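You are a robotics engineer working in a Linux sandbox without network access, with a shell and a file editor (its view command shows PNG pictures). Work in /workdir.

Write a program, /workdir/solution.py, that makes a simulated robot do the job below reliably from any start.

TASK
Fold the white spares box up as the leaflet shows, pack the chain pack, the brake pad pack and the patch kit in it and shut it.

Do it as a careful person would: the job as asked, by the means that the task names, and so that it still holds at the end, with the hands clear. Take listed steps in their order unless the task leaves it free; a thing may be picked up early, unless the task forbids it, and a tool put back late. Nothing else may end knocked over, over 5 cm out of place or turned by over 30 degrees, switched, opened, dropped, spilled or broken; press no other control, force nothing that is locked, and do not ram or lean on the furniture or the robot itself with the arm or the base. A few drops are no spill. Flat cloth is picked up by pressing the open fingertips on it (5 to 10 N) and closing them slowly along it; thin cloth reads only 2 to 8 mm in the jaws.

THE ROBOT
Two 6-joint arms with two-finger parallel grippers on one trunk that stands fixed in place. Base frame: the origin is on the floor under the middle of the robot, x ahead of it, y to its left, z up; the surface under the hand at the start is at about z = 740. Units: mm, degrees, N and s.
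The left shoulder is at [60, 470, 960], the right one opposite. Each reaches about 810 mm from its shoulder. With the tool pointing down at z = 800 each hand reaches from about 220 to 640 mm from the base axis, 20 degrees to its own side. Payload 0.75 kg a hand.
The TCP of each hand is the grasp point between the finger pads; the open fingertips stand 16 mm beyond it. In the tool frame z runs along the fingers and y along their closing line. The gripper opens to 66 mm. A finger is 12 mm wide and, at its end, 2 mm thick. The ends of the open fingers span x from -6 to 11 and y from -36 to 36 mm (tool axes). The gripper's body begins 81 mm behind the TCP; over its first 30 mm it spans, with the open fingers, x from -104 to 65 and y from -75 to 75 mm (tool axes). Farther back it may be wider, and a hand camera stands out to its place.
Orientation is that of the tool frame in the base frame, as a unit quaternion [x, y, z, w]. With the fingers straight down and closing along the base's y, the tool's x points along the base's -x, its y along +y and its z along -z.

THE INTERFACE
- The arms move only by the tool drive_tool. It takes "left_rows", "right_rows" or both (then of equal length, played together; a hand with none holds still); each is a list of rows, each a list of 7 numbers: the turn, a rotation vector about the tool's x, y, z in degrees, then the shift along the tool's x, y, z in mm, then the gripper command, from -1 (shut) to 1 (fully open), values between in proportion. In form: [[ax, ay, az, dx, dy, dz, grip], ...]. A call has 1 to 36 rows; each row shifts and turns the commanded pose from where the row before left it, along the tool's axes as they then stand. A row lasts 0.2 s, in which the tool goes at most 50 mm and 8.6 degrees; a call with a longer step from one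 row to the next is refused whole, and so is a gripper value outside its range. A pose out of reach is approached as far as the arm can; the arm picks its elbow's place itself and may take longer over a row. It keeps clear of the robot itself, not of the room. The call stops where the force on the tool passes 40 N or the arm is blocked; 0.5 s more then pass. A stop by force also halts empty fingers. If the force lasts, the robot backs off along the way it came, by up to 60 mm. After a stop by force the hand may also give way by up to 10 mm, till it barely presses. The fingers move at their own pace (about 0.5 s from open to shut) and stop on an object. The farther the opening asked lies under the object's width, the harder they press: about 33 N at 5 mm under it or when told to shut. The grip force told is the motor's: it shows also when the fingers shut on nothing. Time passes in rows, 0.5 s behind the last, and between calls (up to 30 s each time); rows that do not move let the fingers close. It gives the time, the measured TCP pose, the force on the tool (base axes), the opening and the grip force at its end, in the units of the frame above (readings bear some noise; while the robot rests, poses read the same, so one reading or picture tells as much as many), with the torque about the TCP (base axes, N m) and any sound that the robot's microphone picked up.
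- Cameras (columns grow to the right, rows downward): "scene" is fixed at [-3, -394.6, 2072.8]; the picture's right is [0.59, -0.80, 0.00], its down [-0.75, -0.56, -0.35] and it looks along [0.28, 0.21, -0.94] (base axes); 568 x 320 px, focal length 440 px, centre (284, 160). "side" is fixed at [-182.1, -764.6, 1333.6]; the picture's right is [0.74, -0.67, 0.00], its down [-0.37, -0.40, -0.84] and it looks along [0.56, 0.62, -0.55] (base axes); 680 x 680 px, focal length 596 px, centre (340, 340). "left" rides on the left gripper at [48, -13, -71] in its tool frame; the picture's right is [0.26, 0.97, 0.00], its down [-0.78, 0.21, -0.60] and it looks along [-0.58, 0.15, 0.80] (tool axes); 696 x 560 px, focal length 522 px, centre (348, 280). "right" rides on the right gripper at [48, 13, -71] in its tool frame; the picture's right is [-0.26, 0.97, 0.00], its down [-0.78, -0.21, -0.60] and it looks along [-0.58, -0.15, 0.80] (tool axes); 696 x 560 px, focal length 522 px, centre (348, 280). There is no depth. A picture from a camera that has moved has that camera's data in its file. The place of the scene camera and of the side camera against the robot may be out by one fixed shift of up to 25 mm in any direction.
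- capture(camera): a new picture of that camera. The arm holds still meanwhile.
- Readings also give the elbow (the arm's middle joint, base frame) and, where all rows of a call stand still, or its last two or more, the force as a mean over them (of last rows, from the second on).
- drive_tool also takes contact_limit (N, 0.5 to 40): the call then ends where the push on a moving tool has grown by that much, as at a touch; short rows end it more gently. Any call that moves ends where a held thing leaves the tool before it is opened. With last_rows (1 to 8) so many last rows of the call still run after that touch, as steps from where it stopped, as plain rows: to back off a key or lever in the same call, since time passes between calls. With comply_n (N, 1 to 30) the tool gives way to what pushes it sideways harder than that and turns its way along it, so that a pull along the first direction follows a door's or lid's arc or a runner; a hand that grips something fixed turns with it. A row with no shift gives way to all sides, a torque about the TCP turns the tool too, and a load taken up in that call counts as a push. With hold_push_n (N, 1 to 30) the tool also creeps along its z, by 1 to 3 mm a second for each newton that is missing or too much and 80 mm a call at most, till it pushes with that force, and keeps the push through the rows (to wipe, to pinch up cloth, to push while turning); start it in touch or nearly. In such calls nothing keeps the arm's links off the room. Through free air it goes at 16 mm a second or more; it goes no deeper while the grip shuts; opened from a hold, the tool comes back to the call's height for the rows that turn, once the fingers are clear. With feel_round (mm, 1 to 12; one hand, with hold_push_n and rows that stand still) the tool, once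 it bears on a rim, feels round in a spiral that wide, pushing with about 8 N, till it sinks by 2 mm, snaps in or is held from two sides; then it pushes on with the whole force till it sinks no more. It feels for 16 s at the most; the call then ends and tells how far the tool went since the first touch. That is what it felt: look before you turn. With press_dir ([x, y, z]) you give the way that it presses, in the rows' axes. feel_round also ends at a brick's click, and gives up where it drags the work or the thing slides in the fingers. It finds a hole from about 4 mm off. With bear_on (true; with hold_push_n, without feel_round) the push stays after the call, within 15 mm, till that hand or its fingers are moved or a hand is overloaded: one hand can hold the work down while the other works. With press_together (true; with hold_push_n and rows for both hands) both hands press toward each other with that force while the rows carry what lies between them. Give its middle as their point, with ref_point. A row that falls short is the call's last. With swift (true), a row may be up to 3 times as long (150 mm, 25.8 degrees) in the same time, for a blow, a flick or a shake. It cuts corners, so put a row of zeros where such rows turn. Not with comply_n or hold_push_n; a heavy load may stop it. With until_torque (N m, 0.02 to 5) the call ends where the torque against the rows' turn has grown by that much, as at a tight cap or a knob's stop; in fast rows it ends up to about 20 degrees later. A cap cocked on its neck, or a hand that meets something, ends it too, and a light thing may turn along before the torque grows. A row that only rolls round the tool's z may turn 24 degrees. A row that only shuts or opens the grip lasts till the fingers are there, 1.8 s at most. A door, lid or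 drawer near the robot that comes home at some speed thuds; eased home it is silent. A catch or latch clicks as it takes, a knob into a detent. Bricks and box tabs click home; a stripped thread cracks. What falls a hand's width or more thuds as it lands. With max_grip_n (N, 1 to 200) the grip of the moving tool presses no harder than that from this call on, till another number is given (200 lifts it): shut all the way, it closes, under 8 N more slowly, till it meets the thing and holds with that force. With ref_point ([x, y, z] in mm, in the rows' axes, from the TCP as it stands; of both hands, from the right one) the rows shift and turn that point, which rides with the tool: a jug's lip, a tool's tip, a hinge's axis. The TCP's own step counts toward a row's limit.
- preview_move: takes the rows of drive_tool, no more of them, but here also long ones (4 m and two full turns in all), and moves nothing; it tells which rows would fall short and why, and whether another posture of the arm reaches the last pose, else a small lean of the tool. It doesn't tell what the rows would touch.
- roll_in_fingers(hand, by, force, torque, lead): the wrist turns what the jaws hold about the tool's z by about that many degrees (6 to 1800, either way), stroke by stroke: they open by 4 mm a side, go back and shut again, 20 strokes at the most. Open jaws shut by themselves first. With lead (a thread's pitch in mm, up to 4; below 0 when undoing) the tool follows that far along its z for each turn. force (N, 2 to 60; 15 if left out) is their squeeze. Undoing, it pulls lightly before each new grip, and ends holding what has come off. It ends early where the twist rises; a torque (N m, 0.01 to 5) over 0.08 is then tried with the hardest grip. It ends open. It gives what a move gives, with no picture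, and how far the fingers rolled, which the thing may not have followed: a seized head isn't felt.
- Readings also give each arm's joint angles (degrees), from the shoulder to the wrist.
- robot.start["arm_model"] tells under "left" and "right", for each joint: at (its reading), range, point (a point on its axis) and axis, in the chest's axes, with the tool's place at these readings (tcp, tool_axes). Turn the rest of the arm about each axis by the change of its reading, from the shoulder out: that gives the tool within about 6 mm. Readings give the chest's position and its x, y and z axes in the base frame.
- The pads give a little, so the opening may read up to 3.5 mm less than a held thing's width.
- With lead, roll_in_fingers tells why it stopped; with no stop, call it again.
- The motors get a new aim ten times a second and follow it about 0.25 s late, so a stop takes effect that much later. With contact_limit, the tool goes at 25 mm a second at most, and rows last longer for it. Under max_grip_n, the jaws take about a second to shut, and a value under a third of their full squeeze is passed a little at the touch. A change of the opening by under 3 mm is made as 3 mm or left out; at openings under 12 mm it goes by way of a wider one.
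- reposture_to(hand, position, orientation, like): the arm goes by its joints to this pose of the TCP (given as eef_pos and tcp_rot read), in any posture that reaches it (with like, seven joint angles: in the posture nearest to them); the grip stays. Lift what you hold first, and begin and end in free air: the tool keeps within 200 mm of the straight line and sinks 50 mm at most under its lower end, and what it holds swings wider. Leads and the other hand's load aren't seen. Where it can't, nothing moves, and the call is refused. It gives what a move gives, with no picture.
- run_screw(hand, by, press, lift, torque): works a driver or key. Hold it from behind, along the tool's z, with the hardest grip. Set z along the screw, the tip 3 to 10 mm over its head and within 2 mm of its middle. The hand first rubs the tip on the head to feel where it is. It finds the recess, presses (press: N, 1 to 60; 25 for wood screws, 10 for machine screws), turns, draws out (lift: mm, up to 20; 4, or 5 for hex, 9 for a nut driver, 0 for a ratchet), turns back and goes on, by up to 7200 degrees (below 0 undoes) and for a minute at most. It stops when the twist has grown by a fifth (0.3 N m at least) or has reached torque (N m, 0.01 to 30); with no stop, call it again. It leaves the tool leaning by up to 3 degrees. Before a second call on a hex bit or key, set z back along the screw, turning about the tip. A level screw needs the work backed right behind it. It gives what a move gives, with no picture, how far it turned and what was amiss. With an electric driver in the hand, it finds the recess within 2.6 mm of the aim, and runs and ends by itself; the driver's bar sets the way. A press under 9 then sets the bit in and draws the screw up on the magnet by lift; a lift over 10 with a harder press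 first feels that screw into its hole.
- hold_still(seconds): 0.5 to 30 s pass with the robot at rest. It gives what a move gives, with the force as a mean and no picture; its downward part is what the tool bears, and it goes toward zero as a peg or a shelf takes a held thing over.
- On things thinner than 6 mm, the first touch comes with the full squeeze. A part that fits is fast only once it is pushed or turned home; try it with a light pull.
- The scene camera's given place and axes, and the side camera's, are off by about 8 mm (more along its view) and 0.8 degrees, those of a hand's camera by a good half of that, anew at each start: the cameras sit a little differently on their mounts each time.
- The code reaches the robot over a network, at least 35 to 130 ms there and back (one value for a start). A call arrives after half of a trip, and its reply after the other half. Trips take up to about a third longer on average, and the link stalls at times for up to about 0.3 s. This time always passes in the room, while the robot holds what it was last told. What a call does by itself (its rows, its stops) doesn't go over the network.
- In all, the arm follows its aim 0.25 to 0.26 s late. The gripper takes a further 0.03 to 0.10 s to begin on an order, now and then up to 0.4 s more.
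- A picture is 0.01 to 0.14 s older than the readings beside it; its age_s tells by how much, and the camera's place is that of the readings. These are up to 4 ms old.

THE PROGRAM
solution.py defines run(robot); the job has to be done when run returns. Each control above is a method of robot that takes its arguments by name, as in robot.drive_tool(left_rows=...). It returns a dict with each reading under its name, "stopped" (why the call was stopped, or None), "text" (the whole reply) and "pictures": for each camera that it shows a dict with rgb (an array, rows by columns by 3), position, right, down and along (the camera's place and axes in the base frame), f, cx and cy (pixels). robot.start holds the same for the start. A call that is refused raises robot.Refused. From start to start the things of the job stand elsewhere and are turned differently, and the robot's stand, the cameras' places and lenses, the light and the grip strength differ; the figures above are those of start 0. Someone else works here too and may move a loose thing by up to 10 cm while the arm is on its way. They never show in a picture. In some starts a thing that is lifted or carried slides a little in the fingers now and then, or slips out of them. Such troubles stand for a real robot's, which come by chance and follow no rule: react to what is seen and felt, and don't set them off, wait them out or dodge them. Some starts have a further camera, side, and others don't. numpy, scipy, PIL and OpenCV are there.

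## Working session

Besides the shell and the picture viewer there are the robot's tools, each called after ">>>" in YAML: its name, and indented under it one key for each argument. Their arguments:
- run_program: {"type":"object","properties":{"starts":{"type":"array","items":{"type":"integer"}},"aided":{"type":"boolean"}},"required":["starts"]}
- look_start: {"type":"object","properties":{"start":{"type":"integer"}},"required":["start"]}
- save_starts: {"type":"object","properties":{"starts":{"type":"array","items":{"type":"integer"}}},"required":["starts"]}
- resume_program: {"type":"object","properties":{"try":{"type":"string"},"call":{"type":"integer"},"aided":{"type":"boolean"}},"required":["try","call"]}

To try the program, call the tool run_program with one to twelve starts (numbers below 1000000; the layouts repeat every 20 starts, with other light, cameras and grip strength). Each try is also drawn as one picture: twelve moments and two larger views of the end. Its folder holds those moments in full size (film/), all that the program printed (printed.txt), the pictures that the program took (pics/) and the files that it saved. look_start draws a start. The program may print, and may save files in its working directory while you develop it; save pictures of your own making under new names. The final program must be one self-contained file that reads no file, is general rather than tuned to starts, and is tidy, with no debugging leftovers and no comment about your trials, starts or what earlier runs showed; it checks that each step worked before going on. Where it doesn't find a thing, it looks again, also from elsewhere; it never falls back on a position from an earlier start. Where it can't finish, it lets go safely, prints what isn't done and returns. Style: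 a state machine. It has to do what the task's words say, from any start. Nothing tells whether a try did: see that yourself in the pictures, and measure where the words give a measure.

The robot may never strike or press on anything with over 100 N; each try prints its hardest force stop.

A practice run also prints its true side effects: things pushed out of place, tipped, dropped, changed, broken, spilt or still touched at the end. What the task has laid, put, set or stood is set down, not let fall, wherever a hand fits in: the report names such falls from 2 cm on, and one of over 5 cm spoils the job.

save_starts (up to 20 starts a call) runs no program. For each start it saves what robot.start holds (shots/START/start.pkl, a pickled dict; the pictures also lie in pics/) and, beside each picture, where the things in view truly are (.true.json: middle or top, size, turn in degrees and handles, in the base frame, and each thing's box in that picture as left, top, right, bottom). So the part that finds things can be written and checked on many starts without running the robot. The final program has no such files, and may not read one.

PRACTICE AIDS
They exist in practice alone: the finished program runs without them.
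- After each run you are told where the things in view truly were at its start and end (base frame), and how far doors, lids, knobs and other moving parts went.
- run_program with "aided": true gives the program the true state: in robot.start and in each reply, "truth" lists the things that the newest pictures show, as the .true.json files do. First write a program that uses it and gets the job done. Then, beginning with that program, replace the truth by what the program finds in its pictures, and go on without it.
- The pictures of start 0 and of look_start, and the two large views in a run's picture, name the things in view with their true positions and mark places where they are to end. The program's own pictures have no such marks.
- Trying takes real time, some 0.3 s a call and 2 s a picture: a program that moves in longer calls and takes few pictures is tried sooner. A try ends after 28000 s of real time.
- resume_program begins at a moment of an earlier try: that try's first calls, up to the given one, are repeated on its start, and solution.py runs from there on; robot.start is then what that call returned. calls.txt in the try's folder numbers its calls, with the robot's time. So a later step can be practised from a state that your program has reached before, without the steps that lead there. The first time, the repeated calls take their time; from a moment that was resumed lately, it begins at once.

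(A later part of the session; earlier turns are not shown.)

```bash
cd /workdir/dev; ls -la
```

```text
total 232
drwxr-xr-x 2 agent agent  4096 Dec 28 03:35 .
drwxr-xr-x 9 agent agent  4096 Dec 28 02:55 ..
-rw-r--r-- 1 agent agent  8567 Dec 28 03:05 a_geom.py
-rw-r--r-- 1 agent agent 15412 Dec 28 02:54 b_vision.py
-rw-r--r-- 1 agent agent  1666 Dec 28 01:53 base0.py
-rwxr-xr-x 1 agent agent   401 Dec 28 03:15 build.sh
-rw-r--r-- 1 agent agent 10288 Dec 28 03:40 c_motion.py
-rw-r--r-- 1 agent agent  4286 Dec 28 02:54 d_sight.py
-rw-r--r-- 1 agent agent  6284 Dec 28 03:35 dbg.py
-rw-r--r-- 1 agent agent  1102 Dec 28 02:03 e1.py
-rw-r--r-- 1 agent agent  1309 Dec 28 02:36 e2.py
-rw-r--r-- 1 agent agent  1279 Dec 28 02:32 e3.py
-rw-r--r-- 1 agent agent  1481 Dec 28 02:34 e4.py
-rw-r--r-- 1 agent agent  1290 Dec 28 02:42 e5.py
-rw-r--r-- 1 agent agent  1459 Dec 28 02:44 e6.py
-rw-r--r-- 1 agent agent  1351 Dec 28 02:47 e7.py
-rw-r--r-- 1 agent agent  3766 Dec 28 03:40 e_hinge.py
-rw-r--r-- 1 agent agent 11172 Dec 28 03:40 f_folds.py
-rw-r--r-- 1 agent agent  4786 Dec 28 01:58 fitblank.py
-rw-r--r-- 1 agent agent  3260 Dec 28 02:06 fitfinger.py
-rw-r--r-- 1 agent agent  1939 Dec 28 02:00 kin.py
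-rw-r--r-- 1 agent agent  4580 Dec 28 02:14 lib1.py
-rw-r--r-- 1 agent agent   646 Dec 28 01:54 mont.py
-rw-r--r-- 1 agent agent  1588 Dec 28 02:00 p_arm.py
-rw-r--r-- 1 agent agent   870 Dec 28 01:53 p_look.py
-rw-r--r-- 1 agent agent  1875 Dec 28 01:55 p_look2.py
-rw-r--r-- 1 agent agent  1771 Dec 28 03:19 replay.py
-rw-r--r-- 1 agent agent  1038 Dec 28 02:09 t_err.py
-rw-r--r-- 1 agent agent  2093 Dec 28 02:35 t_err2.py
-rw-r--r-- 1 agent agent  1588 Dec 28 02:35 t_err3.py
-rw-r--r-- 1 agent agent   986 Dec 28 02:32 t_kp.py
-rw-r--r-- 1 agent agent   434 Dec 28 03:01 t_kp2.py
-rw-r--r-- 1 agent agent  1095 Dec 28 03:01 t_kp3.py
-rw-r--r-- 1 agent agent  1508 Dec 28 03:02 t_lag.py
-rw-r--r-- 1 agent agent   838 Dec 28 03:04 t_lag2.py
-rw-r--r-- 1 agent agent   876 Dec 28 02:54 t_start.py
-rw-r--r-- 1 agent agent   902 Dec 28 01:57 util.py
-rw-r--r-- 1 agent agent  2592 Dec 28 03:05 x1.py
-rw-r--r-- 1 agent agent  1289 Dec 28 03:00 x2.py
-rw-r--r-- 1 agent agent  2104 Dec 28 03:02 x3.py
-rw-r--r-- 1 agent agent  1585 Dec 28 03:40 y0.py
-rw-r--r-- 1 agent agent  2317 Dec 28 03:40 y1.py
-rw-r--r-- 1 agent agent  5973 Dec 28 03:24 y2.py
```

```bash
cd /workdir/dev; cat a_geom.py
```

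```text
"""Folds a roll-end mailer box from its flat blank, packs three spares in it and shuts it."""
import copy

import cv2
import numpy as np
from scipy.ndimage import map_coordinates
from scipy.spatial.transform import Rotation


# ---------------------------------------------------------------- geometry

def vec(*values):
    return np.array(values, float)


EX, EY, EZ = np.eye(3)
BENCH = 740.0


def unit(v):
    v = np.asarray(v, float)
    return v / np.maximum(np.linalg.norm(v, axis=-1, keepdims=True), 1e-9)


def cos(degrees):
    return np.cos(np.radians(degrees))


def sin(degrees):
    return np.sin(np.radians(degrees))


def wrap(degrees):
    return (degrees + 180) % 360 - 180


def rot(axis, degrees):
    x, y, z = axis
    k = np.array([[0, -z, y], [z, 0, -x], [-y, x, 0]])
    return np.eye(3) + sin(degrees) * k + (1 - cos(degrees)) * k @ k


def from_rotvec(v):
    return rot(unit(v), np.linalg.norm(v))


def to_rotvec(R):
    return Rotation.from_matrix(R).as_rotvec(degrees=True)


def frame(z, y):
    """The tool's axes for fingers that point along z and close along y."""
    z = unit(z)
    y = unit(np.asarray(y, float) - z * np.dot(y, z))
    return np.column_stack([np.cross(y, z), y, z])


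DOWN = frame(-EZ, EY)


# ---------------------------------------------------------------- the arms

HANDS = ("left", "right")
MIRROR = {"left": -1, "right": 1}
SHOULDER = {"left": vec(60, 470, 960), "right": vec(60, -470, 960)}
UPPER_ARM, FOREARM, HAND = vec(59.55, 0, 300), 300.0, 199.75
FLANGE_TO_TOOL = np.array([[0, 0, 1], [0, 1, 0], [-1, 0, 0]], float)
JOINT_MIN, JOINT_MAX = vec(-175, -104, 2, -175, -105, -175), vec(175, 70, 178, 175, 126, 175)
TIP = vec(2.5, 0, 16.6)
FULL_GAP = 66.0


def chain(hand, q):
    """The tool's pose, and a point and the axis of each joint."""
    s = MIRROR[hand]
    waist = rot(EZ, s * q[0])
    upper = waist @ rot(EY, q[1])
    fore = upper @ rot(EY, q[2] - 90)
    rolled = fore @ rot(EX, s * q[3])
    bent = rolled @ rot(EY, q[4])
    elbow = SHOULDER[hand] + upper @ UPPER_ARM
    wrist = elbow + fore[:, 0] * FOREARM
    points = np.array([SHOULDER[hand], SHOULDER[hand], elbow, wrist, wrist, wrist])
    axes = np.array([s * EZ, waist[:, 1], waist[:, 1], s * fore[:, 0], rolled[:, 1], s * bent[:, 0]])
    return wrist + bent[:, 0] * HAND, bent @ rot(EX, s * q[5]) @ FLANGE_TO_TOOL, points, axes


def joints_for(hand, p, R, near=None):
    """The joint angles for a tool pose, with the wrist turned like `near` if given; None out of reach."""
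    s = MIRROR[hand]
    flange = R @ FLANGE_TO_TOOL.T
    d = p - flange[:, 0] * HAND - SHOULDER[hand]
    out, reach, upper = np.hypot(d[0], d[1]), np.linalg.norm(d), np.linalg.norm(UPPER_ARM)
    c = (upper ** 2 + reach ** 2 - FOREARM ** 2) / (2 * upper * reach)
    if abs(c) > 1:
        return None
    rise = np.arctan2(d[2], out) + np.arccos(c)
    waist = np.degrees(np.arctan2(d[1], d[0]))
    shoulder = np.degrees(np.arctan2(UPPER_ARM[2], UPPER_ARM[0]) - rise)
    pitch = -np.degrees(np.arctan2(d[2] - upper * np.sin(rise), out - upper * np.cos(rise)))
    M = (rot(EZ, waist) @ rot(EY, pitch)).T @ flange
    roll, bend, spin = np.degrees([np.arctan2(M[1, 0], -M[2, 0]), np.arccos(np.clip(M[0, 0], -1, 1)),
                                   np.arctan2(M[0, 1], M[0, 2])])
    arm = (s * waist, shoulder, pitch + 90 - shoulder)
    postures = (vec(*arm, s * roll, bend, s * spin), vec(*arm, wrap(s * roll + 180), -bend, wrap(s * spin + 180)))
    q = postures[0] if near is None else min(postures, key=lambda c: abs(wrap(c[3] - near[3])))
    return q if (q >= JOINT_MIN).all() and (q <= JOINT_MAX).all() else None


def jacobian(hand, q):
    """The TCP's shift (mm) and the tool's turn (degrees) for a degree of each joint."""
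    p, _, points, axes = chain(hand, q)
    return np.vstack([np.radians(np.cross(axes, p - points)).T, axes.T])


def cuboid(xs, ys, zs):
    return np.array([(x, y, z) for x in xs for y in ys for z in zs], float)


def gripper_parts(hand, gap):
    """Convex parts of a gripper as corner points in its tool frame."""
    tip = cuboid((-2.3, 7.4), (0, 1.6), (16.6,))
    waist = cuboid((-20, 18), (4.7, 22.5), (-32,))
    heel = cuboid((-25, 28), (6, 28), (-42, -73))
    parts = [(np.vstack(ends) + (0, gap / 2, 0)) * (1, side, 1)
             for side in (-1, 1) for ends in ((tip, waist), (waist, heel))]
    return parts + [cuboid((-26, 22), (-77, 77), (-73, -101)),
                    cuboid((22, 65), MIRROR[hand] * vec(1, 25), (-66, -92)),
                    cuboid((-105, -30), (-25, 25), (-88, -132)),
                    cuboid((-32, 28), (-28, 28), (-101, -225))]


def arm_parts(hand, q):
    """Convex parts of an arm behind its gripper, in the base frame."""
    _, _, points, _ = chain(hand, q)
    ball = np.vstack([np.eye(3), -np.eye(3), cuboid(*[(-0.6, 0.6)] * 3)])
    foot = SHOULDER[hand] - 120 * EZ
    links = ((foot, points[1], 95), (points[1], points[2], 75), (points[2], points[3], 52))
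    return [np.vstack([a + radius * ball, b + radius * ball]) for a, b, radius in links]


# ---------------------------------------------------------------- the box
# Box frame: origin under the middle of the base, u across, v toward the rolled front wall, w up.

CARD = 3.0
HALF_U, HALF_V, WALL = 96.5, 81.5, 53.3
EAR_V, LID_U, LID_LENGTH = 78.2, 92.5, 153.5


def symmetric(half):
    return half + [(-u, v) for u, v in reversed(half)]


def make_panels():
    """name: (parent, a point on its crease, the crease's axis, outline in the flat blank)."""
    panels = {
        "base": (None, (0, 0), EX, symmetric([(96.5, -81.5), (96.5, 81.5)])),
        "front": ("base", (0, 81.5), EX, symmetric([(97.8, 81.5), (97.8, 134.8)])),
        "rim": ("front", (0, 134.8), EX, symmetric([(94.3, 134.8), (94.3, 141.4)])),
        "inner": ("rim", (0, 141.4), EX, symmetric([(94.2, 141.4), (91.4, 193.5), (71, 193.5), (68, 196.4),
                                                    (38, 196.4), (35, 193.5)])),
        "back": ("base", (0, -81.5), -EX, symmetric([(96.5, -134.5), (96.5, -81.5)])),
        "lid": ("back", (0, -134.5), -EX, symmetric([(92.5, -288), (92.5, -134.5)])),
        "flap": ("lid", (0, -288), -EX, symmetric([(76, -334), (88.2, -288)]))}
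    wing = [(92.5, -282.3), (137.7, -264.8), (137.7, -191), (125.5, -168), (114.4, -153), (101.4, -143), (92.5, -140)]
    side = [(96.5, -78.2), (150, -78.2), (150, 78.2), (96.5, 78.2)]
    ear = [(99, 78.2), (148.3, 78.2), (148.3, 118.8), (138.2, 139), (99, 139)]
    for name, s in (("far", 1), ("near", -1)):
        def mirrored(outline, t=1):
            return [(s * u, t * v) for u, v in outline][::s * t]
        panels[name + " side"] = ("base", (s * 96.5, 0), -s * EY, mirrored(side))
        panels[name + " front ear"] = (name + " side", (s * 124, 78.2), EX, mirrored(ear))
        panels[name + " back ear"] = (name + " side", (s * 124, -78.2), -EX, mirrored(ear, -1))
        panels[name + " wing"] = ("lid", (s * 92.5, -211), -s * EY, mirrored(wing))
    return {name: (parent, vec(*point, CARD / 2), axis, np.array(outline, float))
            for name, (parent, point, axis, outline) in panels.items()}


PANELS = make_panels()
CREASES = [name for name in PANELS if name != "base"]
SLOTS = [np.array([(s * 53.3 + du, v) for du, v in ((-18.2, 73.3), (-18.2, 77.6), (18.2, 77.6), (18.2, 73.3))])
         for s in (-1, 1)]


class Box:
    """The box's pose and the angle of each crease."""
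    POSE = ["x", "y", "z", "roll", "pitch", "yaw"]

    def __init__(self, **values):
        self.values = {**dict.fromkeys(self.POSE + CREASES, 0.0), "z": BENCH, **values}
        v = self.values
        self.origin = vec(v["x"], v["y"], v["z"])
        self.R = from_rotvec((v["roll"], v["pitch"], 0)) @ rot(EZ, v["yaw"])
        self.u, self.v = self.R[:, 0], self.R[:, 1]
        self.placed = {"base": (self.R, self.origin)}
        for name in CREASES:
            parent, point, axis, _ = PANELS[name]
            R, t = self.placed[parent]
            turn = rot(axis, v[name])
            self.placed[name] = (R @ turn, R @ (point - turn @ point) + t)

    def __getitem__(self, name):
        return self.values[name]

    def but(self, changes):
        return Box(**{**self.values, **changes})

    def at(self, u, v, w=0.0, panel="base"):
        """Where a point of the flat blank is now."""
        R, t = self.placed[panel]
        return R @ vec(u, v, w) + t

    def crease(self, name):
        parent, point, axis, _ = PANELS[name]
        R, t = self.placed[parent]
        return R @ point + t, R @ axis
```

```bash
cd /workdir/dev; cat c_motion.py d_sight.py
```

```text
# ---------------------------------------------------------------- moving the arms

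STIFFNESS = vec(1.6, 4.6, 3.9, 0.8, 1.1, 0.75)              # N m for a degree of each joint
LAG_BAND = vec(0.3, 0.63, 0.47, 0.18, 0.16, 0.3)            # degrees by which friction holds a joint back
STAND_X, STAND_TOP = 176.0, 848.0                           # the robot's own stand, with a margin
BOARD_Y, PACK_TOP = -15.0, 769.0                            # the packs lie to the left of this
NO_PUSH = np.zeros(3)
GRIPPER_BODY = {hand: np.vstack(gripper_parts(hand, 0)[4:]) for hand in HANDS}


class Setback(Exception):
    """A step went wrong in a way that a new look and a new try may mend."""


class Pose:
    """A gripper pose, given by the place of one fingertip (finger -1 or 1) or of the point between them (0).

    `push` is the force that this point is to exert, `grip` the opening asked for where it isn't `gap`,
    and `pace` the millimetres of a row on the way here.
    """

    def __init__(self, tip, R, gap, finger=0, push=NO_PUSH, grip=None, pace=25.0):
        lever = R @ (TIP + EY * finger * gap / 2)
        self.tcp, self.R, self.gap, self.pace = tip - lever, R, gap, pace
        self.wrench = np.r_[push, np.cross(lever, push)]
        self.grip = gap if grip is None else grip
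        self.sudden = grip is not None

    def tip(self, finger=0):
        return self.tcp + self.R @ (TIP + EY * finger * self.gap / 2)

    def shifted(self, shift, pace=25.0):
        return Pose(self.tip() + shift, self.R, self.gap, grip=self.grip if self.sudden else None, pace=pace)

    def rows_from(self, start):
        turn = np.linalg.norm(to_rotvec(start.R.T @ self.R))
        return max(1, int(np.ceil(max(np.linalg.norm(self.tcp - start.tcp) / self.pace, turn / min(self.pace / 2, 6.5),
                                      np.linalg.norm((self.wrench - start.wrench)[:3]) / 6) - 1e-6)))

    def steps_from(self, start, count):
        turn = to_rotvec(start.R.T @ self.R)
        for t in np.arange(1, count + 1) / count:
            yield (start.tcp + (self.tcp - start.tcp) * t, start.R @ from_rotvec(turn * t),
                   start.wrench + (self.wrench - start.wrench) * t,
                   self.grip if self.sudden or start.sudden else start.grip + (self.grip - start.grip) * t)


def sag(hand, q):
    """The degrees by which each joint has to be asked for more, for the arm's own weight."""
    p, R, points, axes = chain(hand, q)
    weights = ((points[2], 4.9, 2), (points[3], 3.7, 3), (p - 115 * R[:, 2], 4.9, 6))
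    return sum(w * (np.cross(at - points, EZ) * axes).sum(1) * (np.arange(6) < joints)
               for at, w, joints in weights) / 1000 / STIFFNESS


class Arm:
    """One arm: what it reads, where it truly is and what it has been told."""

    def __init__(self, hand, readings):
        self.hand = hand
        self.offset = np.zeros(6)
        self.read(readings)
        self.restart(self.read_pose)

    def read(self, readings):
        hand = self.hand
        self.read_pose = vec(*readings[hand + "_eef_pos"]), Rotation.from_quat(readings[hand + "_tcp_rot"]).as_matrix()
        self.read_q = np.delete(vec(*readings[hand + "_joint angles"]), 2)
        self.gap, self.squeeze = readings[hand + "_finger_gap"], readings[hand + "_grip_force"]
        self.force = vec(*readings[hand + "_wrist_force"])

    def restart(self, told):
        self.told = told
        self.aim, self.lag, self.bias = self.pose(), np.zeros(6), np.zeros(6)

    @property
    def q(self):
        return self.read_q + self.offset

    def pose(self):
        p, R = chain(self.hand, self.q)[:2]
        return Pose(p + R @ TIP, R, self.gap)

    def recalibrate(self, offset):
        """Takes new joint offsets; the pose last aimed at moves with them, since the arm doesn't."""
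        (p0, R0), (p1, R1) = (chain(self.hand, self.read_q + o)[:2] for o in (self.offset, offset))
        self.aim.tcp, self.aim.R = self.aim.tcp + p1 - p0, R1 @ R0.T @ self.aim.R
        self.offset = offset.copy()

    def follow(self, poses, q=None):
        """The joint angles along these poses, or None where the arm can't go through them."""
        path = []
        for start, end in zip(poses[:1] + poses, poses):
            count = 1 + int(np.linalg.norm(to_rotvec(start.R.T @ end.R)) / 6)
            for tcp, R, _, _ in end.steps_from(start, count):
                q = joints_for(self.hand, tcp, R, q)
                if q is None or (path and abs(q - path[-1]).max() > 45):
                    return None
                parts = GRIPPER_BODY[self.hand] @ R.T + tcp
                floor = np.where(parts[:, 0] < STAND_X, STAND_TOP, np.where(parts[:, 1] > BOARD_Y, PACK_TOP + 6, BENCH + 4))
                if (parts[:, 2] < floor).any():
                    return None
                path.append(q)

    def strain(self, poses):
        """How awkward these poses are: the wrist's travel, its nearness to its limits and the arm's stretch."""
        path = self.follow(poses)
        if path is None:
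            return np.inf
        return (abs(np.diff(path[:, 3:], axis=0)).sum() / 3 + 8 * max(0, 15 - abs(path[:, 4]).min())
                + 3 * max(0, abs(path[:, [3, 5]]).max() - 150) + 3 * max(0, 45 - path[:, 2].min()))

    def rows(self, steps):
        """Rows of drive_tool for these steps, allowing for the joints' offsets, friction and give."""
        q, lag, (p, R), rows = self.q, self.lag, self.told, []
        moved = np.zeros(6)
        for tcp, axes, wrench, grip in steps:
            goal = joints_for(self.hand, tcp, axes, q)
            if goal is None:
                raise Setback("a pose is out of reach")
            change = goal - q
            moved = np.where(change * moved > 0, moved, 0) + change
            lag = np.clip(lag + 4 * change, -LAG_BAND, LAG_BAND)
            give = jacobian(self.hand, goal).T @ (wrench * np.repeat((np.degrees(1), 1), 3)) / 1000 / STIFFNESS
            q = goal
            told_q = goal - self.offset + sag(self.hand, goal) + self.bias + lag + give
            to_p, to_R = chain(self.hand, told_q)[:2]
            turn, shift = to_rotvec(R.T @ to_R), R.T @ (to_p - p)
            turn, shift = (a * min(1, most / max(np.linalg.norm(a), 1e-9)) for a, most in ((turn, 8.5), (shift, 49)))
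            rows.append([float(a) for a in (*turn, *shift, np.clip(2 * grip / FULL_GAP - 1, -1, 1))])
            p, R = p + R @ shift, R @ from_rotvec(turn)
        return rows, ((p, R), told_q, lag, moved)

    def settle(self, plan, touching):
        """Notes what was told, and learns from where the arm came to rest in free air."""
        self.told, told_q, self.lag, moved = plan
        if not touching:
            lag = told_q - self.read_q - sag(self.hand, self.q) - self.bias
            surprise = np.where(abs(moved) > 1.0, 0.4 * (lag - self.lag), lag - lag.clip(-LAG_BAND, LAG_BAND))
            bias = np.clip(self.bias + surprise, -1.5, 1.5)
            self.lag, self.bias = np.clip(lag + self.bias - bias, -LAG_BAND, LAG_BAND), bias


class Body:
    """Both arms, and the calls that move them."""

    def __init__(self, robot):
        self.robot = robot
        self.arms = {hand: Arm(hand, robot.start) for hand in HANDS}
        self.heard = ""

    def note(self, reply):
        for arm in self.arms.values():
            arm.read(reply)
        self.heard += " ".join(line for line in reply["text"].split("\n") if "sound" in line)

    def anchor(self, hand):
        """Tells an arm in free air to go where it is, so that its command is known."""
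        arm = self.arms[hand]
        p, R = chain(hand, arm.read_q + sag(hand, arm.q))[:2]
        self.note(self.robot.reposture_to(hand=hand, position=p.tolist(), like=np.insert(arm.read_q, 2, 0).tolist(),
                                          orientation=Rotation.from_matrix(R).as_quat().tolist()))
        arm.restart((p, R))

    def play(self, steps, aims, touching, options):
        plans = {hand: self.arms[hand].rows(steps[hand]) for hand in steps}
        for first in range(0, len(next(iter(steps.values()))), 36):
            reply = self.robot.drive_tool(**{hand + "_rows": plan[0][first:first + 36] for hand, plan in plans.items()},
                                          **options)
            self.note(reply)
            if reply["stopped"] or "out of reach" in reply["text"]:
                for hand in steps:
                    self.arms[hand].restart(self.arms[hand].read_pose)
                raise Setback(reply["stopped"] or "a pose is out of reach")
        for hand, (_, plan) in plans.items():
            self.arms[hand].settle(plan, touching)
            self.arms[hand].aim = copy.copy(aims[hand])

    def together(self, paths, touching=False, **options):
        """Moves the hands straight from pose to pose, in step."""
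        steps, aims = {hand: [] for hand in paths}, {hand: self.arms[hand].aim for hand in paths}
        for poses in zip(*paths.values()):
            count = max(pose.rows_from(aims[hand]) for hand, pose in zip(paths, poses))
            for hand, pose in zip(paths, poses):
                steps[hand] += pose.steps_from(aims[hand], count)
                aims[hand] = pose
        self.play(steps, aims, touching, options)

    def move(self, hand, *poses, **options):
        self.together({hand: poses}, **options)

    def work(self, hand, *poses, **options):
        """Moves in touch with something."""
        self.together({hand: poses}, touching=True, **options)

    def travel(self, hand, pose, height):
        """Goes to a pose by way of a height, turning the joints evenly in between."""
        arm = self.arms[hand]
        start, end = (p.shifted(EZ * max(0, height - p.tip()[2]), 35) for p in (arm.aim, pose))
        q0, q1 = arm.follow([start], arm.q), arm.follow([end])
        if q0 is None or q1 is None:
            raise Setback("a pose is out of reach")
        way = [arm.aim, start]
        for t in np.linspace(0, 1, 2 + int(abs(q1 - q0).max() / 5))[1:]:
            p, R = chain(hand, (q0 + (q1 - q0) * t)[0])[:2]
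            tip = p + R @ TIP
            way.append(Pose(np.r_[tip[:2], max(tip[2], height)], R, pose.gap, grip=pose.grip, pace=40))
        self.move(hand, *way[1:], pose)


# ---------------------------------------------------------------- keeping track of the box

class Sight:
    """What is believed of the box, of the arms' joint offsets and of the fixed cameras' errors."""

    def __init__(self, body):
        self.body = body
        doubts = np.r_[500, 500, 0.5, 0.05, 0.05, 180, np.full(len(CREASES), 0.1),
                       np.tile(vec(0.6, 1.0, 1.0, 2.5, 2.5, 2.5), 2), np.tile(vec(15, 15, 18, 0.8, 0.8, 0.8), 2)]
        self.values, self.covariance = np.zeros(len(doubts)), np.diag(doubts ** 2)
        self.values[:3] = 400, -200, BENCH
        self.mounts = dict(MOUNT)
        self.last_q = {hand: arm.read_q for hand, arm in body.arms.items()}

    @property
    def box(self):
        return box_of(self.values)

    def doubt(self, name):
        k = BOX_VALUES.index(name)
        return np.sqrt(self.covariance[k, k])

    def expect(self, name, value, doubt):
        """Forgets what was known of a value of the box in favour of this guess."""
        k = BOX_VALUES.index(name)
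        self.covariance[k], self.covariance[:, k] = 0, 0
        self.values[k], self.covariance[k, k] = value, doubt ** 2

    def stirred(self, shift, turn):
        """Allows for the box having slid by about this much."""
        for name, doubt in (("x", shift), ("y", shift), ("yaw", turn)):
            k = BOX_VALUES.index(name)
            self.covariance[k, k] += doubt ** 2

    def learn_mount(self, hand):
        picture = self.body.robot.capture(camera=hand)["pictures"][hand]
        mount, share = find_mount(hand, picture, self.body.arms[hand].gap)
        if share > 0.6:
            self.mounts[hand] = mount
        return share > 0.6

    def view(self, camera):
        """A new picture, posed as believed, and how that pose follows the camera's six values."""
        picture = self.body.robot.capture(camera=camera)["pictures"][camera]
        return self.posed(camera, picture)

    def posed(self, camera, picture):
        if camera in HANDS:
            arm = self.body.arms[camera]
            p, R = chain(camera, arm.q)[:2]
            turn, place_in_tool = self.mounts[camera]
            view = View(picture, R @ turn, p + R @ place_in_tool, p, (0.4, 0.15))
            basis = jacobian(camera, arm.q)
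        else:
            error = self.values[OF_CAMERA[camera]]
            axes = np.column_stack([picture[key] for key in ("right", "down", "along")])
            view = View(picture, from_rotvec(error[3:]) @ axes, picture["position"] + error[:3], doubt=(0.3, 0.02))
            basis = np.eye(6)
        for hand, arm in self.body.arms.items():
            p, R = chain(hand, arm.q)[:2]
            parts = gripper_parts(hand, arm.gap)
            if hand == camera:
                view.hide([part @ R.T + p for part in parts[:4]], 8)
            else:
                view.hide([part @ R.T + p for part in parts] + arm_parts(hand, arm.q), 10 if camera in HANDS else 4)
        return view, basis

    def drift(self, hand):
        """The offsets change a little with the posture."""
        q = self.body.arms[hand].read_q
        k = np.arange(len(self.values))[OF_CAMERA[hand]]
        self.covariance[k, k] += (min(1.0, abs(q - self.last_q[hand]).max() / 40) * vec(0.05, 0.1, 0.1, 0.3, 0.3, 0.3)) ** 2
        self.last_q[hand] = q

    def accept(self, fit):
        self.values, self.covariance = fit.values, fit.covariance
        for hand, arm in self.body.arms.items():
            arm.recalibrate(self.values[OF_CAMERA[hand]])

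    def fit(self, camera, view, basis, search=None, reaches=(24, 12, 6, 3)):
        start = self.values.copy()
        if search:
            view.correct(np.zeros(6))
            start[[0, 1, 5]] += search_bench(self.box, view, *search)
        return Fit(self.values, self.covariance, view, camera, basis, start, reaches)

    def look(self, camera, search=None, reaches=(24, 12, 6, 3)):
        """Updates the belief from a new picture; returns the fit if the picture bears it out."""
        if camera in HANDS:
            self.drift(camera)
        view, basis = self.view(camera)
        fit = self.fit(camera, view, basis, search, reaches)
        if fit.count >= 25 and fit.share >= 0.7:
            self.accept(fit)
            return fit
        return None
```

```bash
cd /workdir/dev; cat e_hinge.py f_folds.py; cat y1.py
```

```text
# ---------------------------------------------------------------- working a crease

LENGTH = {"far side": 53.5, "near side": 53.5, "far wing": 45.2, "near wing": 45.2, "flap": 46.0, "inner": 52.1}
GRASP_AT = {"far side": (0, 30, -30), "near side": (0, 30, -30), "far wing": (17,), "near wing": (-17,),
            "flap": (0, 30, -30), "inner": (0,)}
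LEVEL = -2.8                    # the lean at which one open fingertip stands on card and the other on the bench


def sprung_back(peak):
    return max(0.0, 0.577 * (peak - 14.8))


class Hinge:
    """The plane across a crease: `out` along the unfolded panel, `up` from its parent, `along` the crease."""

    def __init__(self, box, name, along=0.0, flip=1, slant=0.0):
        point, self.axis = box.crease(name)
        self.up = box.placed[PANELS[name][0]][0][:, 2]
        self.out = np.cross(self.up, self.axis)
        self.origin = point + self.axis * along
        self.outer, self.inner, self.slant = flip, -flip, slant

    def at(self, out, up):
        return self.origin + self.out * out + self.up * up

    def polar(self, radius, angle):
        return self.at(radius * cos(angle), radius * sin(angle))

    def axes(self, lean):
        """Fingers that close across the crease, the hand leaning toward the parent by this angle."""
        across = self.out * cos(lean) + self.up * sin(lean)
        return rot(across, self.slant) @ frame(self.out * sin(lean) - self.up * cos(lean), self.outer * across)

    def thumb(self, inset, lean, gap, height=0.0, press=0.0, pull=0.0, **options):
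        """The inner fingertip on the parent panel, this far from the crease."""
        return Pose(self.at(-inset, CARD / 2 + height), self.axes(lean), gap, self.inner,
                    -self.up * press - self.out * pull, **options)


def gap_on_edge(length, inset, angle, lean):
    """The opening at which the outer finger keeps the hold that it took on the edge of a panel at this angle."""
    depth = length * sin(angle)
    across = depth + inset * sin(lean)
    return inset * cos(lean) + np.sqrt(max(0.0, length ** 2 - across ** 2)) - 0.1 * depth


def fold_over_path(length, angle, goal):
    """The thumb's inset, and the leans and openings that take the outer fingertip round the crease toward the goal."""
    inset = min(length + 5, FULL_GAP - 5.5 - length * (cos(angle) - 0.1 * sin(angle)))
    first, last = FULL_GAP - inset, np.clip(0.55 * inset, 17, 26)
    path, peak = [], angle
    for turn in np.linspace(0, goal, 17)[1:]:
        radius = first + (last - first) * min(1, turn / 90)
        tip = vec(inset + radius * cos(turn) + CARD / 2 * sin(turn), radius * sin(turn) - CARD / 2 * (1 + cos(turn)))
        lean, gap = np.degrees(np.arctan2(tip[1], tip[0])), min(FULL_GAP, np.linalg.norm(tip))
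        edge = vec(inset + length * cos(turn), length * sin(turn))
        if lean > 48 or gap < 14 or edge @ (cos(lean) - 0.1 * sin(lean), sin(lean) + 0.1 * cos(lean)) < 2:
            break
        path.append((lean, gap))
        peak = turn
    return inset, path, peak


def pinch(box, panel, spot, toward, flip, gap=0.0, sink=0.0, **options):
    """A finger on each face of a panel, their tips at a spot of the flat blank and pointing `toward` in its plane."""
    R = box.placed[panel][0]
    return Pose(box.at(*spot, CARD / 2, panel) - sink * EZ, frame(R @ vec(*toward, 0), flip * R[:, 2]), gap, **options)


def backed_off(pose, distance, pace=25.0):
    return pose.shifted(-distance * pose.R[:, 2], pace)


def leaning(hand, tip, tilt, spin=0.0):
    """Fingers that point down and, by this tilt, away from the hand's shoulder."""
    away = unit((tip - SHOULDER[hand]) * (1, 1, 0))
    return frame(away * sin(tilt) - EZ * cos(tilt), np.cross(EZ, away)) @ rot(EZ, spin)


# ---------------------------------------------------------------- folding

SAFE = BENCH + 115              # fingertips at this height pass over everything but the raised lid
STATION = vec(390, -222)        # here the right hand reaches every edge of the blank, clear of stand and leaflet


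class Folds:
    """The ways of folding a crease and of moving the blank."""

    def __init__(self, body, sight):
        self.body, self.sight, self.arms = body, sight, body.arms

    def approach(self, hand, plan, ways, height=100):
        """Picks the easiest way for plan(box, *way), looks from above its first pose, and returns that way."""
        costs = []
        for toll, *way in ways:
            poses = plan(self.sight.box, *way)
            costs.append(toll + self.arms[hand].strain([poses[0].shifted(height * EZ)] + poses))
        if min(costs) == np.inf:
            raise Setback("the place is out of reach")
        way = ways[int(np.argmin(costs))][1:]
        log(f'[{min(costs):.0f}', *way, ']') #dev
        self.body.travel(hand, plan(self.sight.box, *way)[0].shifted(height * EZ), SAFE)
        self.sight.look(hand)
        return way

    def over_crease(self, name, plan):
        ways = [(abs(along) / 3 + 4 * abs(slant), along, flip, slant)
                for along in GRASP_AT[name] for flip in (1, -1) for slant in (0, 10, -10)]
        way = self.approach("right", lambda box, *way: plan(Hinge(box, name, *way), box[name]), ways)
        return Hinge(self.sight.box, name, *way), self.sight.box[name]

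    def thumb_stroke(self, name):
        """One fingertip pins the parent panel, the other nips the free edge, and the hand rolls about the first."""
        arm, work, length = self.arms["right"], self.body.work, LENGTH[name]
        top, press = 44, 24
        hinge, angle = self.over_crease(name, lambda h, _: [h.thumb(8, LEVEL, FULL_GAP), h.thumb(8, top, 40)])
        inset = min(FULL_GAP - 4.5 - gap_on_edge(length, 0, angle, 0), 11 + angle / 3)
        gap = gap_on_edge(length, inset, angle, LEVEL)
        wide = min(FULL_GAP, gap + 5 + angle / 8)
        self.sight.stirred(6, 1.5)
        self.body.move("right", hinge.thumb(inset - angle / 5, LEVEL, wide, 22 + length * sin(angle)),
                       hinge.thumb(inset - angle / 5, LEVEL, wide, 12, pace=12), hinge.thumb(inset, LEVEL, wide, 7, pace=6))
        work("right", hinge.thumb(inset, LEVEL, wide, pace=4), hinge.thumb(inset, LEVEL, wide, press=press),
             hinge.thumb(inset, LEVEL, gap, press=press, grip=wide), hinge.thumb(inset, LEVEL, gap, press=press, grip=gap - 14),
             max_grip_n=12)
        slid = gap - arm.gap
        log(f'{angle:.0f}:g?{gap:.0f}'); where(self, hinge, name) #dev
        leans = np.linspace(LEVEL, top, 9)[1:]
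        gaps = [gap_on_edge(length, inset, angle, lean) - slid for lean in leans]
        work("right", *(hinge.thumb(inset, lean, g, press=press - lean / 7, grip=max(0, g - 9)) for lean, g in zip(leans, gaps)))
        where(self, hinge, name) #dev
        peak = top + np.degrees(np.arcsin(min(1, (inset - slid) * sin(top) / length + sin(angle))))
        held = arm.squeeze > 5 or angle > 20
        self.sight.expect(name, max(angle, sprung_back(peak)) if held else angle + 4, 8)
        work("right", hinge.thumb(inset, top, arm.gap, press=5, grip=arm.gap),
             *(hinge.thumb(inset, top - 10 * t, arm.gap + (FULL_GAP - arm.gap) * t, press=4) for t in (0.25, 0.5, 0.75, 1, 1)),
             hinge.thumb(inset, top - 15, FULL_GAP, 15), hinge.thumb(inset, 5, FULL_GAP, 60), max_grip_n=200)

    def fold_over(self, name, goal):
        """One fingertip pins the parent panel while the other goes round the crease, behind the raised panel."""
        def plan(hinge, angle):
            inset, path, _ = fold_over_path(LENGTH[name], angle, goal)
            return [hinge.thumb(inset, lean, gap, press=16) for lean, gap in [(0, FULL_GAP)] + path]
        hinge, angle = self.over_crease(name, plan)
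        inset, path, peak = fold_over_path(LENGTH[name], angle, goal)
        poses = plan(hinge, angle)
        self.sight.stirred(6, 1.5)
        self.sight.expect(name, max(angle, sprung_back(peak - 6)), 8)
        self.body.move("right", hinge.thumb(inset - 8, 0, FULL_GAP, 60), hinge.thumb(inset - 8, 0, FULL_GAP, 15, pace=15),
                       hinge.thumb(inset, 0, FULL_GAP, 7, pace=6))
        self.body.work("right", hinge.thumb(inset, 0, FULL_GAP, pace=4), *poses, poses[-1], max_grip_n=200)
        log(f'a{inset:.0f} pk{peak:.0f}'); where(self, hinge, name) #dev
        self.body.work("right", *(hinge.thumb(inset, lean, gap, press=8) for lean, gap in path[-2:5:-2]),
                       hinge.thumb(inset, 15, FULL_GAP, press=4), hinge.thumb(inset, 5, FULL_GAP, 60))

    def pinch_and_lean(self, name, goal, lift=-4.0):
        """Takes a raised panel by its faces and swings it about its crease."""
        radius = 22

        def held(hinge, angle, gap=0.0, sink=0.0, **options):
            return Pose(hinge.polar(radius, angle) + sink * EZ, hinge.axes(angle - 90), gap, **options)

        def plan(hinge, angle):
            lean = np.clip(angle - 62, -30, 0)
            tip = hinge.at(LENGTH[name] * cos(angle) + 9 + (LENGTH[name] * sin(angle) - 19) * np.tan(np.radians(lean)), 19)
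            return [Pose(tip, hinge.axes(lean), 50, hinge.outer), held(hinge, lean + 90, pace=5),
                    held(hinge, lean + 90, sink=-2, grip=0)] + [
                held(hinge, a, sink=lift * min(1, (a - lean - 90) / 40), grip=0, pace=14) for a in np.linspace(lean + 95, goal, 6)]
        hinge, angle = self.over_crease(name, plan)
        poses = plan(hinge, angle)
        self.sight.stirred(8, 2.5)
        self.body.move("right", backed_off(poses[0], 55), backed_off(poses[0], 0, 12))
        self.body.work("right", *poses[1:3], max_grip_n=200)
        where(self, hinge, name) #dev
        if not 0.8 < self.arms["right"].gap < 6:
            raise Setback(f"the {name} is not between the fingers")
        self.body.work("right", *poses[3:])
        where(self, hinge, name) #dev
        rest = sprung_back(goal)
        self.sight.expect(name, rest, 8)
        self.body.work("right", *(held(hinge, a, grip=0, pace=14) for a in np.linspace(goal, rest + 5, 4)),
                       held(hinge, rest + 5, grip=24))
        self.body.move("right", backed_off(held(hinge, rest + 5, 24), 60))

    def shove(self, target, spot=(0, 0)):
        """Drags the blank to a place by pressing on its base."""
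        def plan(box, spin):
            R, start = rot(EZ, spin) @ DOWN, box.at(*spot, CARD)
            shift = np.r_[target - box.origin[:2], 0]
            drag = 6 * unit(shift)
            return [Pose(start, R, 0), Pose(start, R, 0, push=-12 * EZ), Pose(start + shift, R, 0, push=drag - 12 * EZ, pace=12),
                    Pose(start + shift, R, 0, push=-3 * EZ)]
        poses = plan(self.sight.box, *self.approach("right", plan, [(abs(s) / 10, s) for s in (0, 90, -90)]))
        self.body.move("right", poses[0].shifted(10 * EZ))
        self.body.work("right", poses[0].shifted(0, 5), *poses[1:])
        for name, value in zip("xy", target):
            self.sight.expect(name, value, 6)
        self.sight.stirred(0, 2)
        self.body.move("right", poses[-1].shifted(70 * EZ))

    def take(self, hand, pose, shut):
        """Slides the open fingers onto a panel and shuts them."""
        self.body.move(hand, backed_off(pose, 45), backed_off(pose, 0, 12))
        self.body.work(hand, Pose(shut.tip(), shut.R, 14, pace=6), Pose(shut.tip(), shut.R, 14, grip=0), max_grip_n=200)
        self.arms[hand].aim = shut
        log(f'g{self.arms[hand].gap:.1f}') #dev
        if not 0.8 < self.arms[hand].gap < 7:
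            raise Setback("the card is not between the fingers")

    def let_go(self, hand, pose, gap=20):
        self.body.work(hand, pose, Pose(pose.tip(), pose.R, gap, grip=gap))
        self.body.move(hand, backed_off(Pose(pose.tip(), pose.R, gap), 55))

    def carry(self, x, y, yaw):
        """Moves the box on the bench by one of its side walls."""
        def plan(box, s, along, flip, slant):
            name = "far side" if s > 0 else "near side"
            def hold(box, **options):
                return pinch(box, name, (s * 126, along), (-s * cos(slant), sin(slant)), flip, **options)
            held = box.but({name: max(box[name], 80)})
            there = held.but({"x": x, "y": y, "yaw": yaw})
            return [hold(box.but({name: (box[name] + held[name]) / 2}), gap=32), hold(held, grip=0), hold(there, grip=0, pace=12)]
        ways = [(abs(slant) + abs(along) / 4 + 20 * (along > 0), s, along, flip, slant) for s in (1, -1) for along in (-40, 0, 40)
                for flip in (1, -1) for slant in (0, 15, 30) if self.sight.box["far side" if s > 0 else "near side"] > 55]
        way = self.approach("right", plan, ways)
        beside, held, there = plan(self.sight.box, *way)
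        self.sight.stirred(6, 2)
        self.take("right", beside, held)
        for name, value, doubt in (("x", x, 5), ("y", y, 5), ("yaw", yaw, 2.5)):
            self.sight.expect(name, value, doubt)
        self.let_go("right", there, 30)

    def hold_down(self, hand, spot, panel="base", force=12, tilts=(0, 10, 20, 30)):
        """Leaves a hand's shut fingertips pressing on a flat panel."""
        def plan(box, tilt, spin):
            tip = box.at(*spot, CARD, panel)
            return [Pose(tip, leaning(hand, tip, tilt, spin), 0)]
        way = self.approach(hand, plan, [(k * 10 + abs(spin) / 3, tilt, spin) for k, tilt in enumerate(tilts) for spin in (0, 90, -90)])
        pose, = plan(self.sight.box, *way)
        self.body.move(hand, pose.shifted(12 * EZ))
        self.body.work(hand, pose.shifted(0, 5), Pose(pose.tip(), pose.R, 0, push=-force * EZ))

    def lift_off(self, hand, height=70):
        self.body.move(hand, self.arms[hand].aim.shifted(height * EZ))

    def fold_ear(self, name):
        """Takes an ear by its top edge and turns it well past the right angle, since it springs back."""
        side, goal = PANELS[name][0], 150
        s, t = (1 if "far" in name else -1), (1 if "front" in name else -1)

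        def plan(box, upright, flip):
            def hold(wall, angle, **options):
                return pinch(box.but({side: wall, name: angle}), name, (s * 137, t * (EAR_V + 33)), (-s, 0), flip, **options)
            wall = max(upright, box[side])
            return [hold((box[side] + wall) / 2, box[name], gap=30)] + [
                hold(wall, angle, grip=0, pace=20) for angle in np.r_[np.linspace(box[name], goal, 9), 125, 100, 84]]
        way = self.approach("right", plan, [(abs(upright - 76), upright, flip) for upright in (70, 78, 86) for flip in (1, -1)])
        beside, *held = plan(self.sight.box, *way)
        self.sight.stirred(2, 0.7)
        self.take("right", beside, held[0])
        self.sight.expect(name, sprung_back(goal - 8), 9)
        self.body.work("right", *held[1:-3])
        log(f'{self.body.robot.T[name]:.0f} g{self.arms["right"].gap:.1f}') #dev
        self.body.work("right", *held[-3:-1])
        self.let_go("right", held[-1])
PARK=Pose(vec(300,250,950),DOWN,66)
class Job:
    def __init__(s, robot):
        s.body = Body(robot); s.sight = Sight(s.body); s.arms = s.body.arms; s.folds = Folds(s.body, s.sight)
    def survey(job):
        S, body = job.sight, job.body
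        S.look('scene',(200,180,12),(6,3,2)); [S.learn_mount(h) for h in HANDS]; S.look('right',(56,9,8),(32,16,8,4,3))
        [body.anchor(h) for h in HANDS]
        for u,v,spin in ((0,190,0),(-40,200,70),(0,200,-60)):
            tip=S.box.at(u,v,150); body.travel('left',Pose(tip,leaning('left',tip,22,spin),66),890); S.look('left',(24,4,6))
        body.travel('left',PARK,900)
        for u,v,spin in ((20,60,90),(20,-120,-80),(-40,0,0)):
            body.travel('right',Pose(S.box.at(u,v,170),rot(EZ,spin)@DOWN,66),900)
            S.look('right',(24,4,6))
def attempt(job,f,*a):
    r=job.body.robot; body=job.body
    try: f(*a)
    except Setback as e:
        log('!!',str(e)[:70])
        for h in HANDS:
            p=body.arms[h].pose()
            if p.tip()[2]<830:
                p=Pose(p.tip(),p.R,p.gap,grip=min(66,p.gap+15)); body.work(h,p,p.shifted(-p.R[:,2]*50),max_grip_n=200); body.anchor(h)
        job.sight.stirred(10,2)
    flush(f.__name__[:5],a[0],'->',r.T.get(a[0]) if isinstance(a[0],str) else brief(r.T))
def recentre(job,target=STATION,tol=12,yaw=0):
    T=job.body.robot.T
    off=np.hypot(T['x']-target[0],T['y']-target[1])>tol
    if max(T['far side'],T['near side'])>55:
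        if off or abs(T['yaw']-yaw)>5: attempt(job,job.folds.carry,*target,yaw)
    elif off: attempt(job,job.folds.shove,target)
def run(robot):
    job=Job(Spy(robot)); watch(job); r=job.body.robot; F=job.folds
    if not restore(job): job.survey(); checkpoint(job,'survey')
    for name in ('far side','near side'):
        recentre(job,vec(392 if 'far' in name else 400,-222))
        for k in range(6):
            if r.T[name]<48: attempt(job,F.thumb_stroke,name)
        attempt(job,F.pinch_and_lean,name,142)
    recentre(job,vec(400,-222))
    checkpoint(job,'sides')
    attempt(job,F.hold_down,'left',(0,172),'inner',12,(30,20))
    for name in ('far front ear','near front ear','near back ear','far back ear'): attempt(job,F.fold_ear,name)
    F.lift_off('left'); job.body.travel('left',PARK,900); r.capture(camera='side')
    checkpoint(job,'ears')
```

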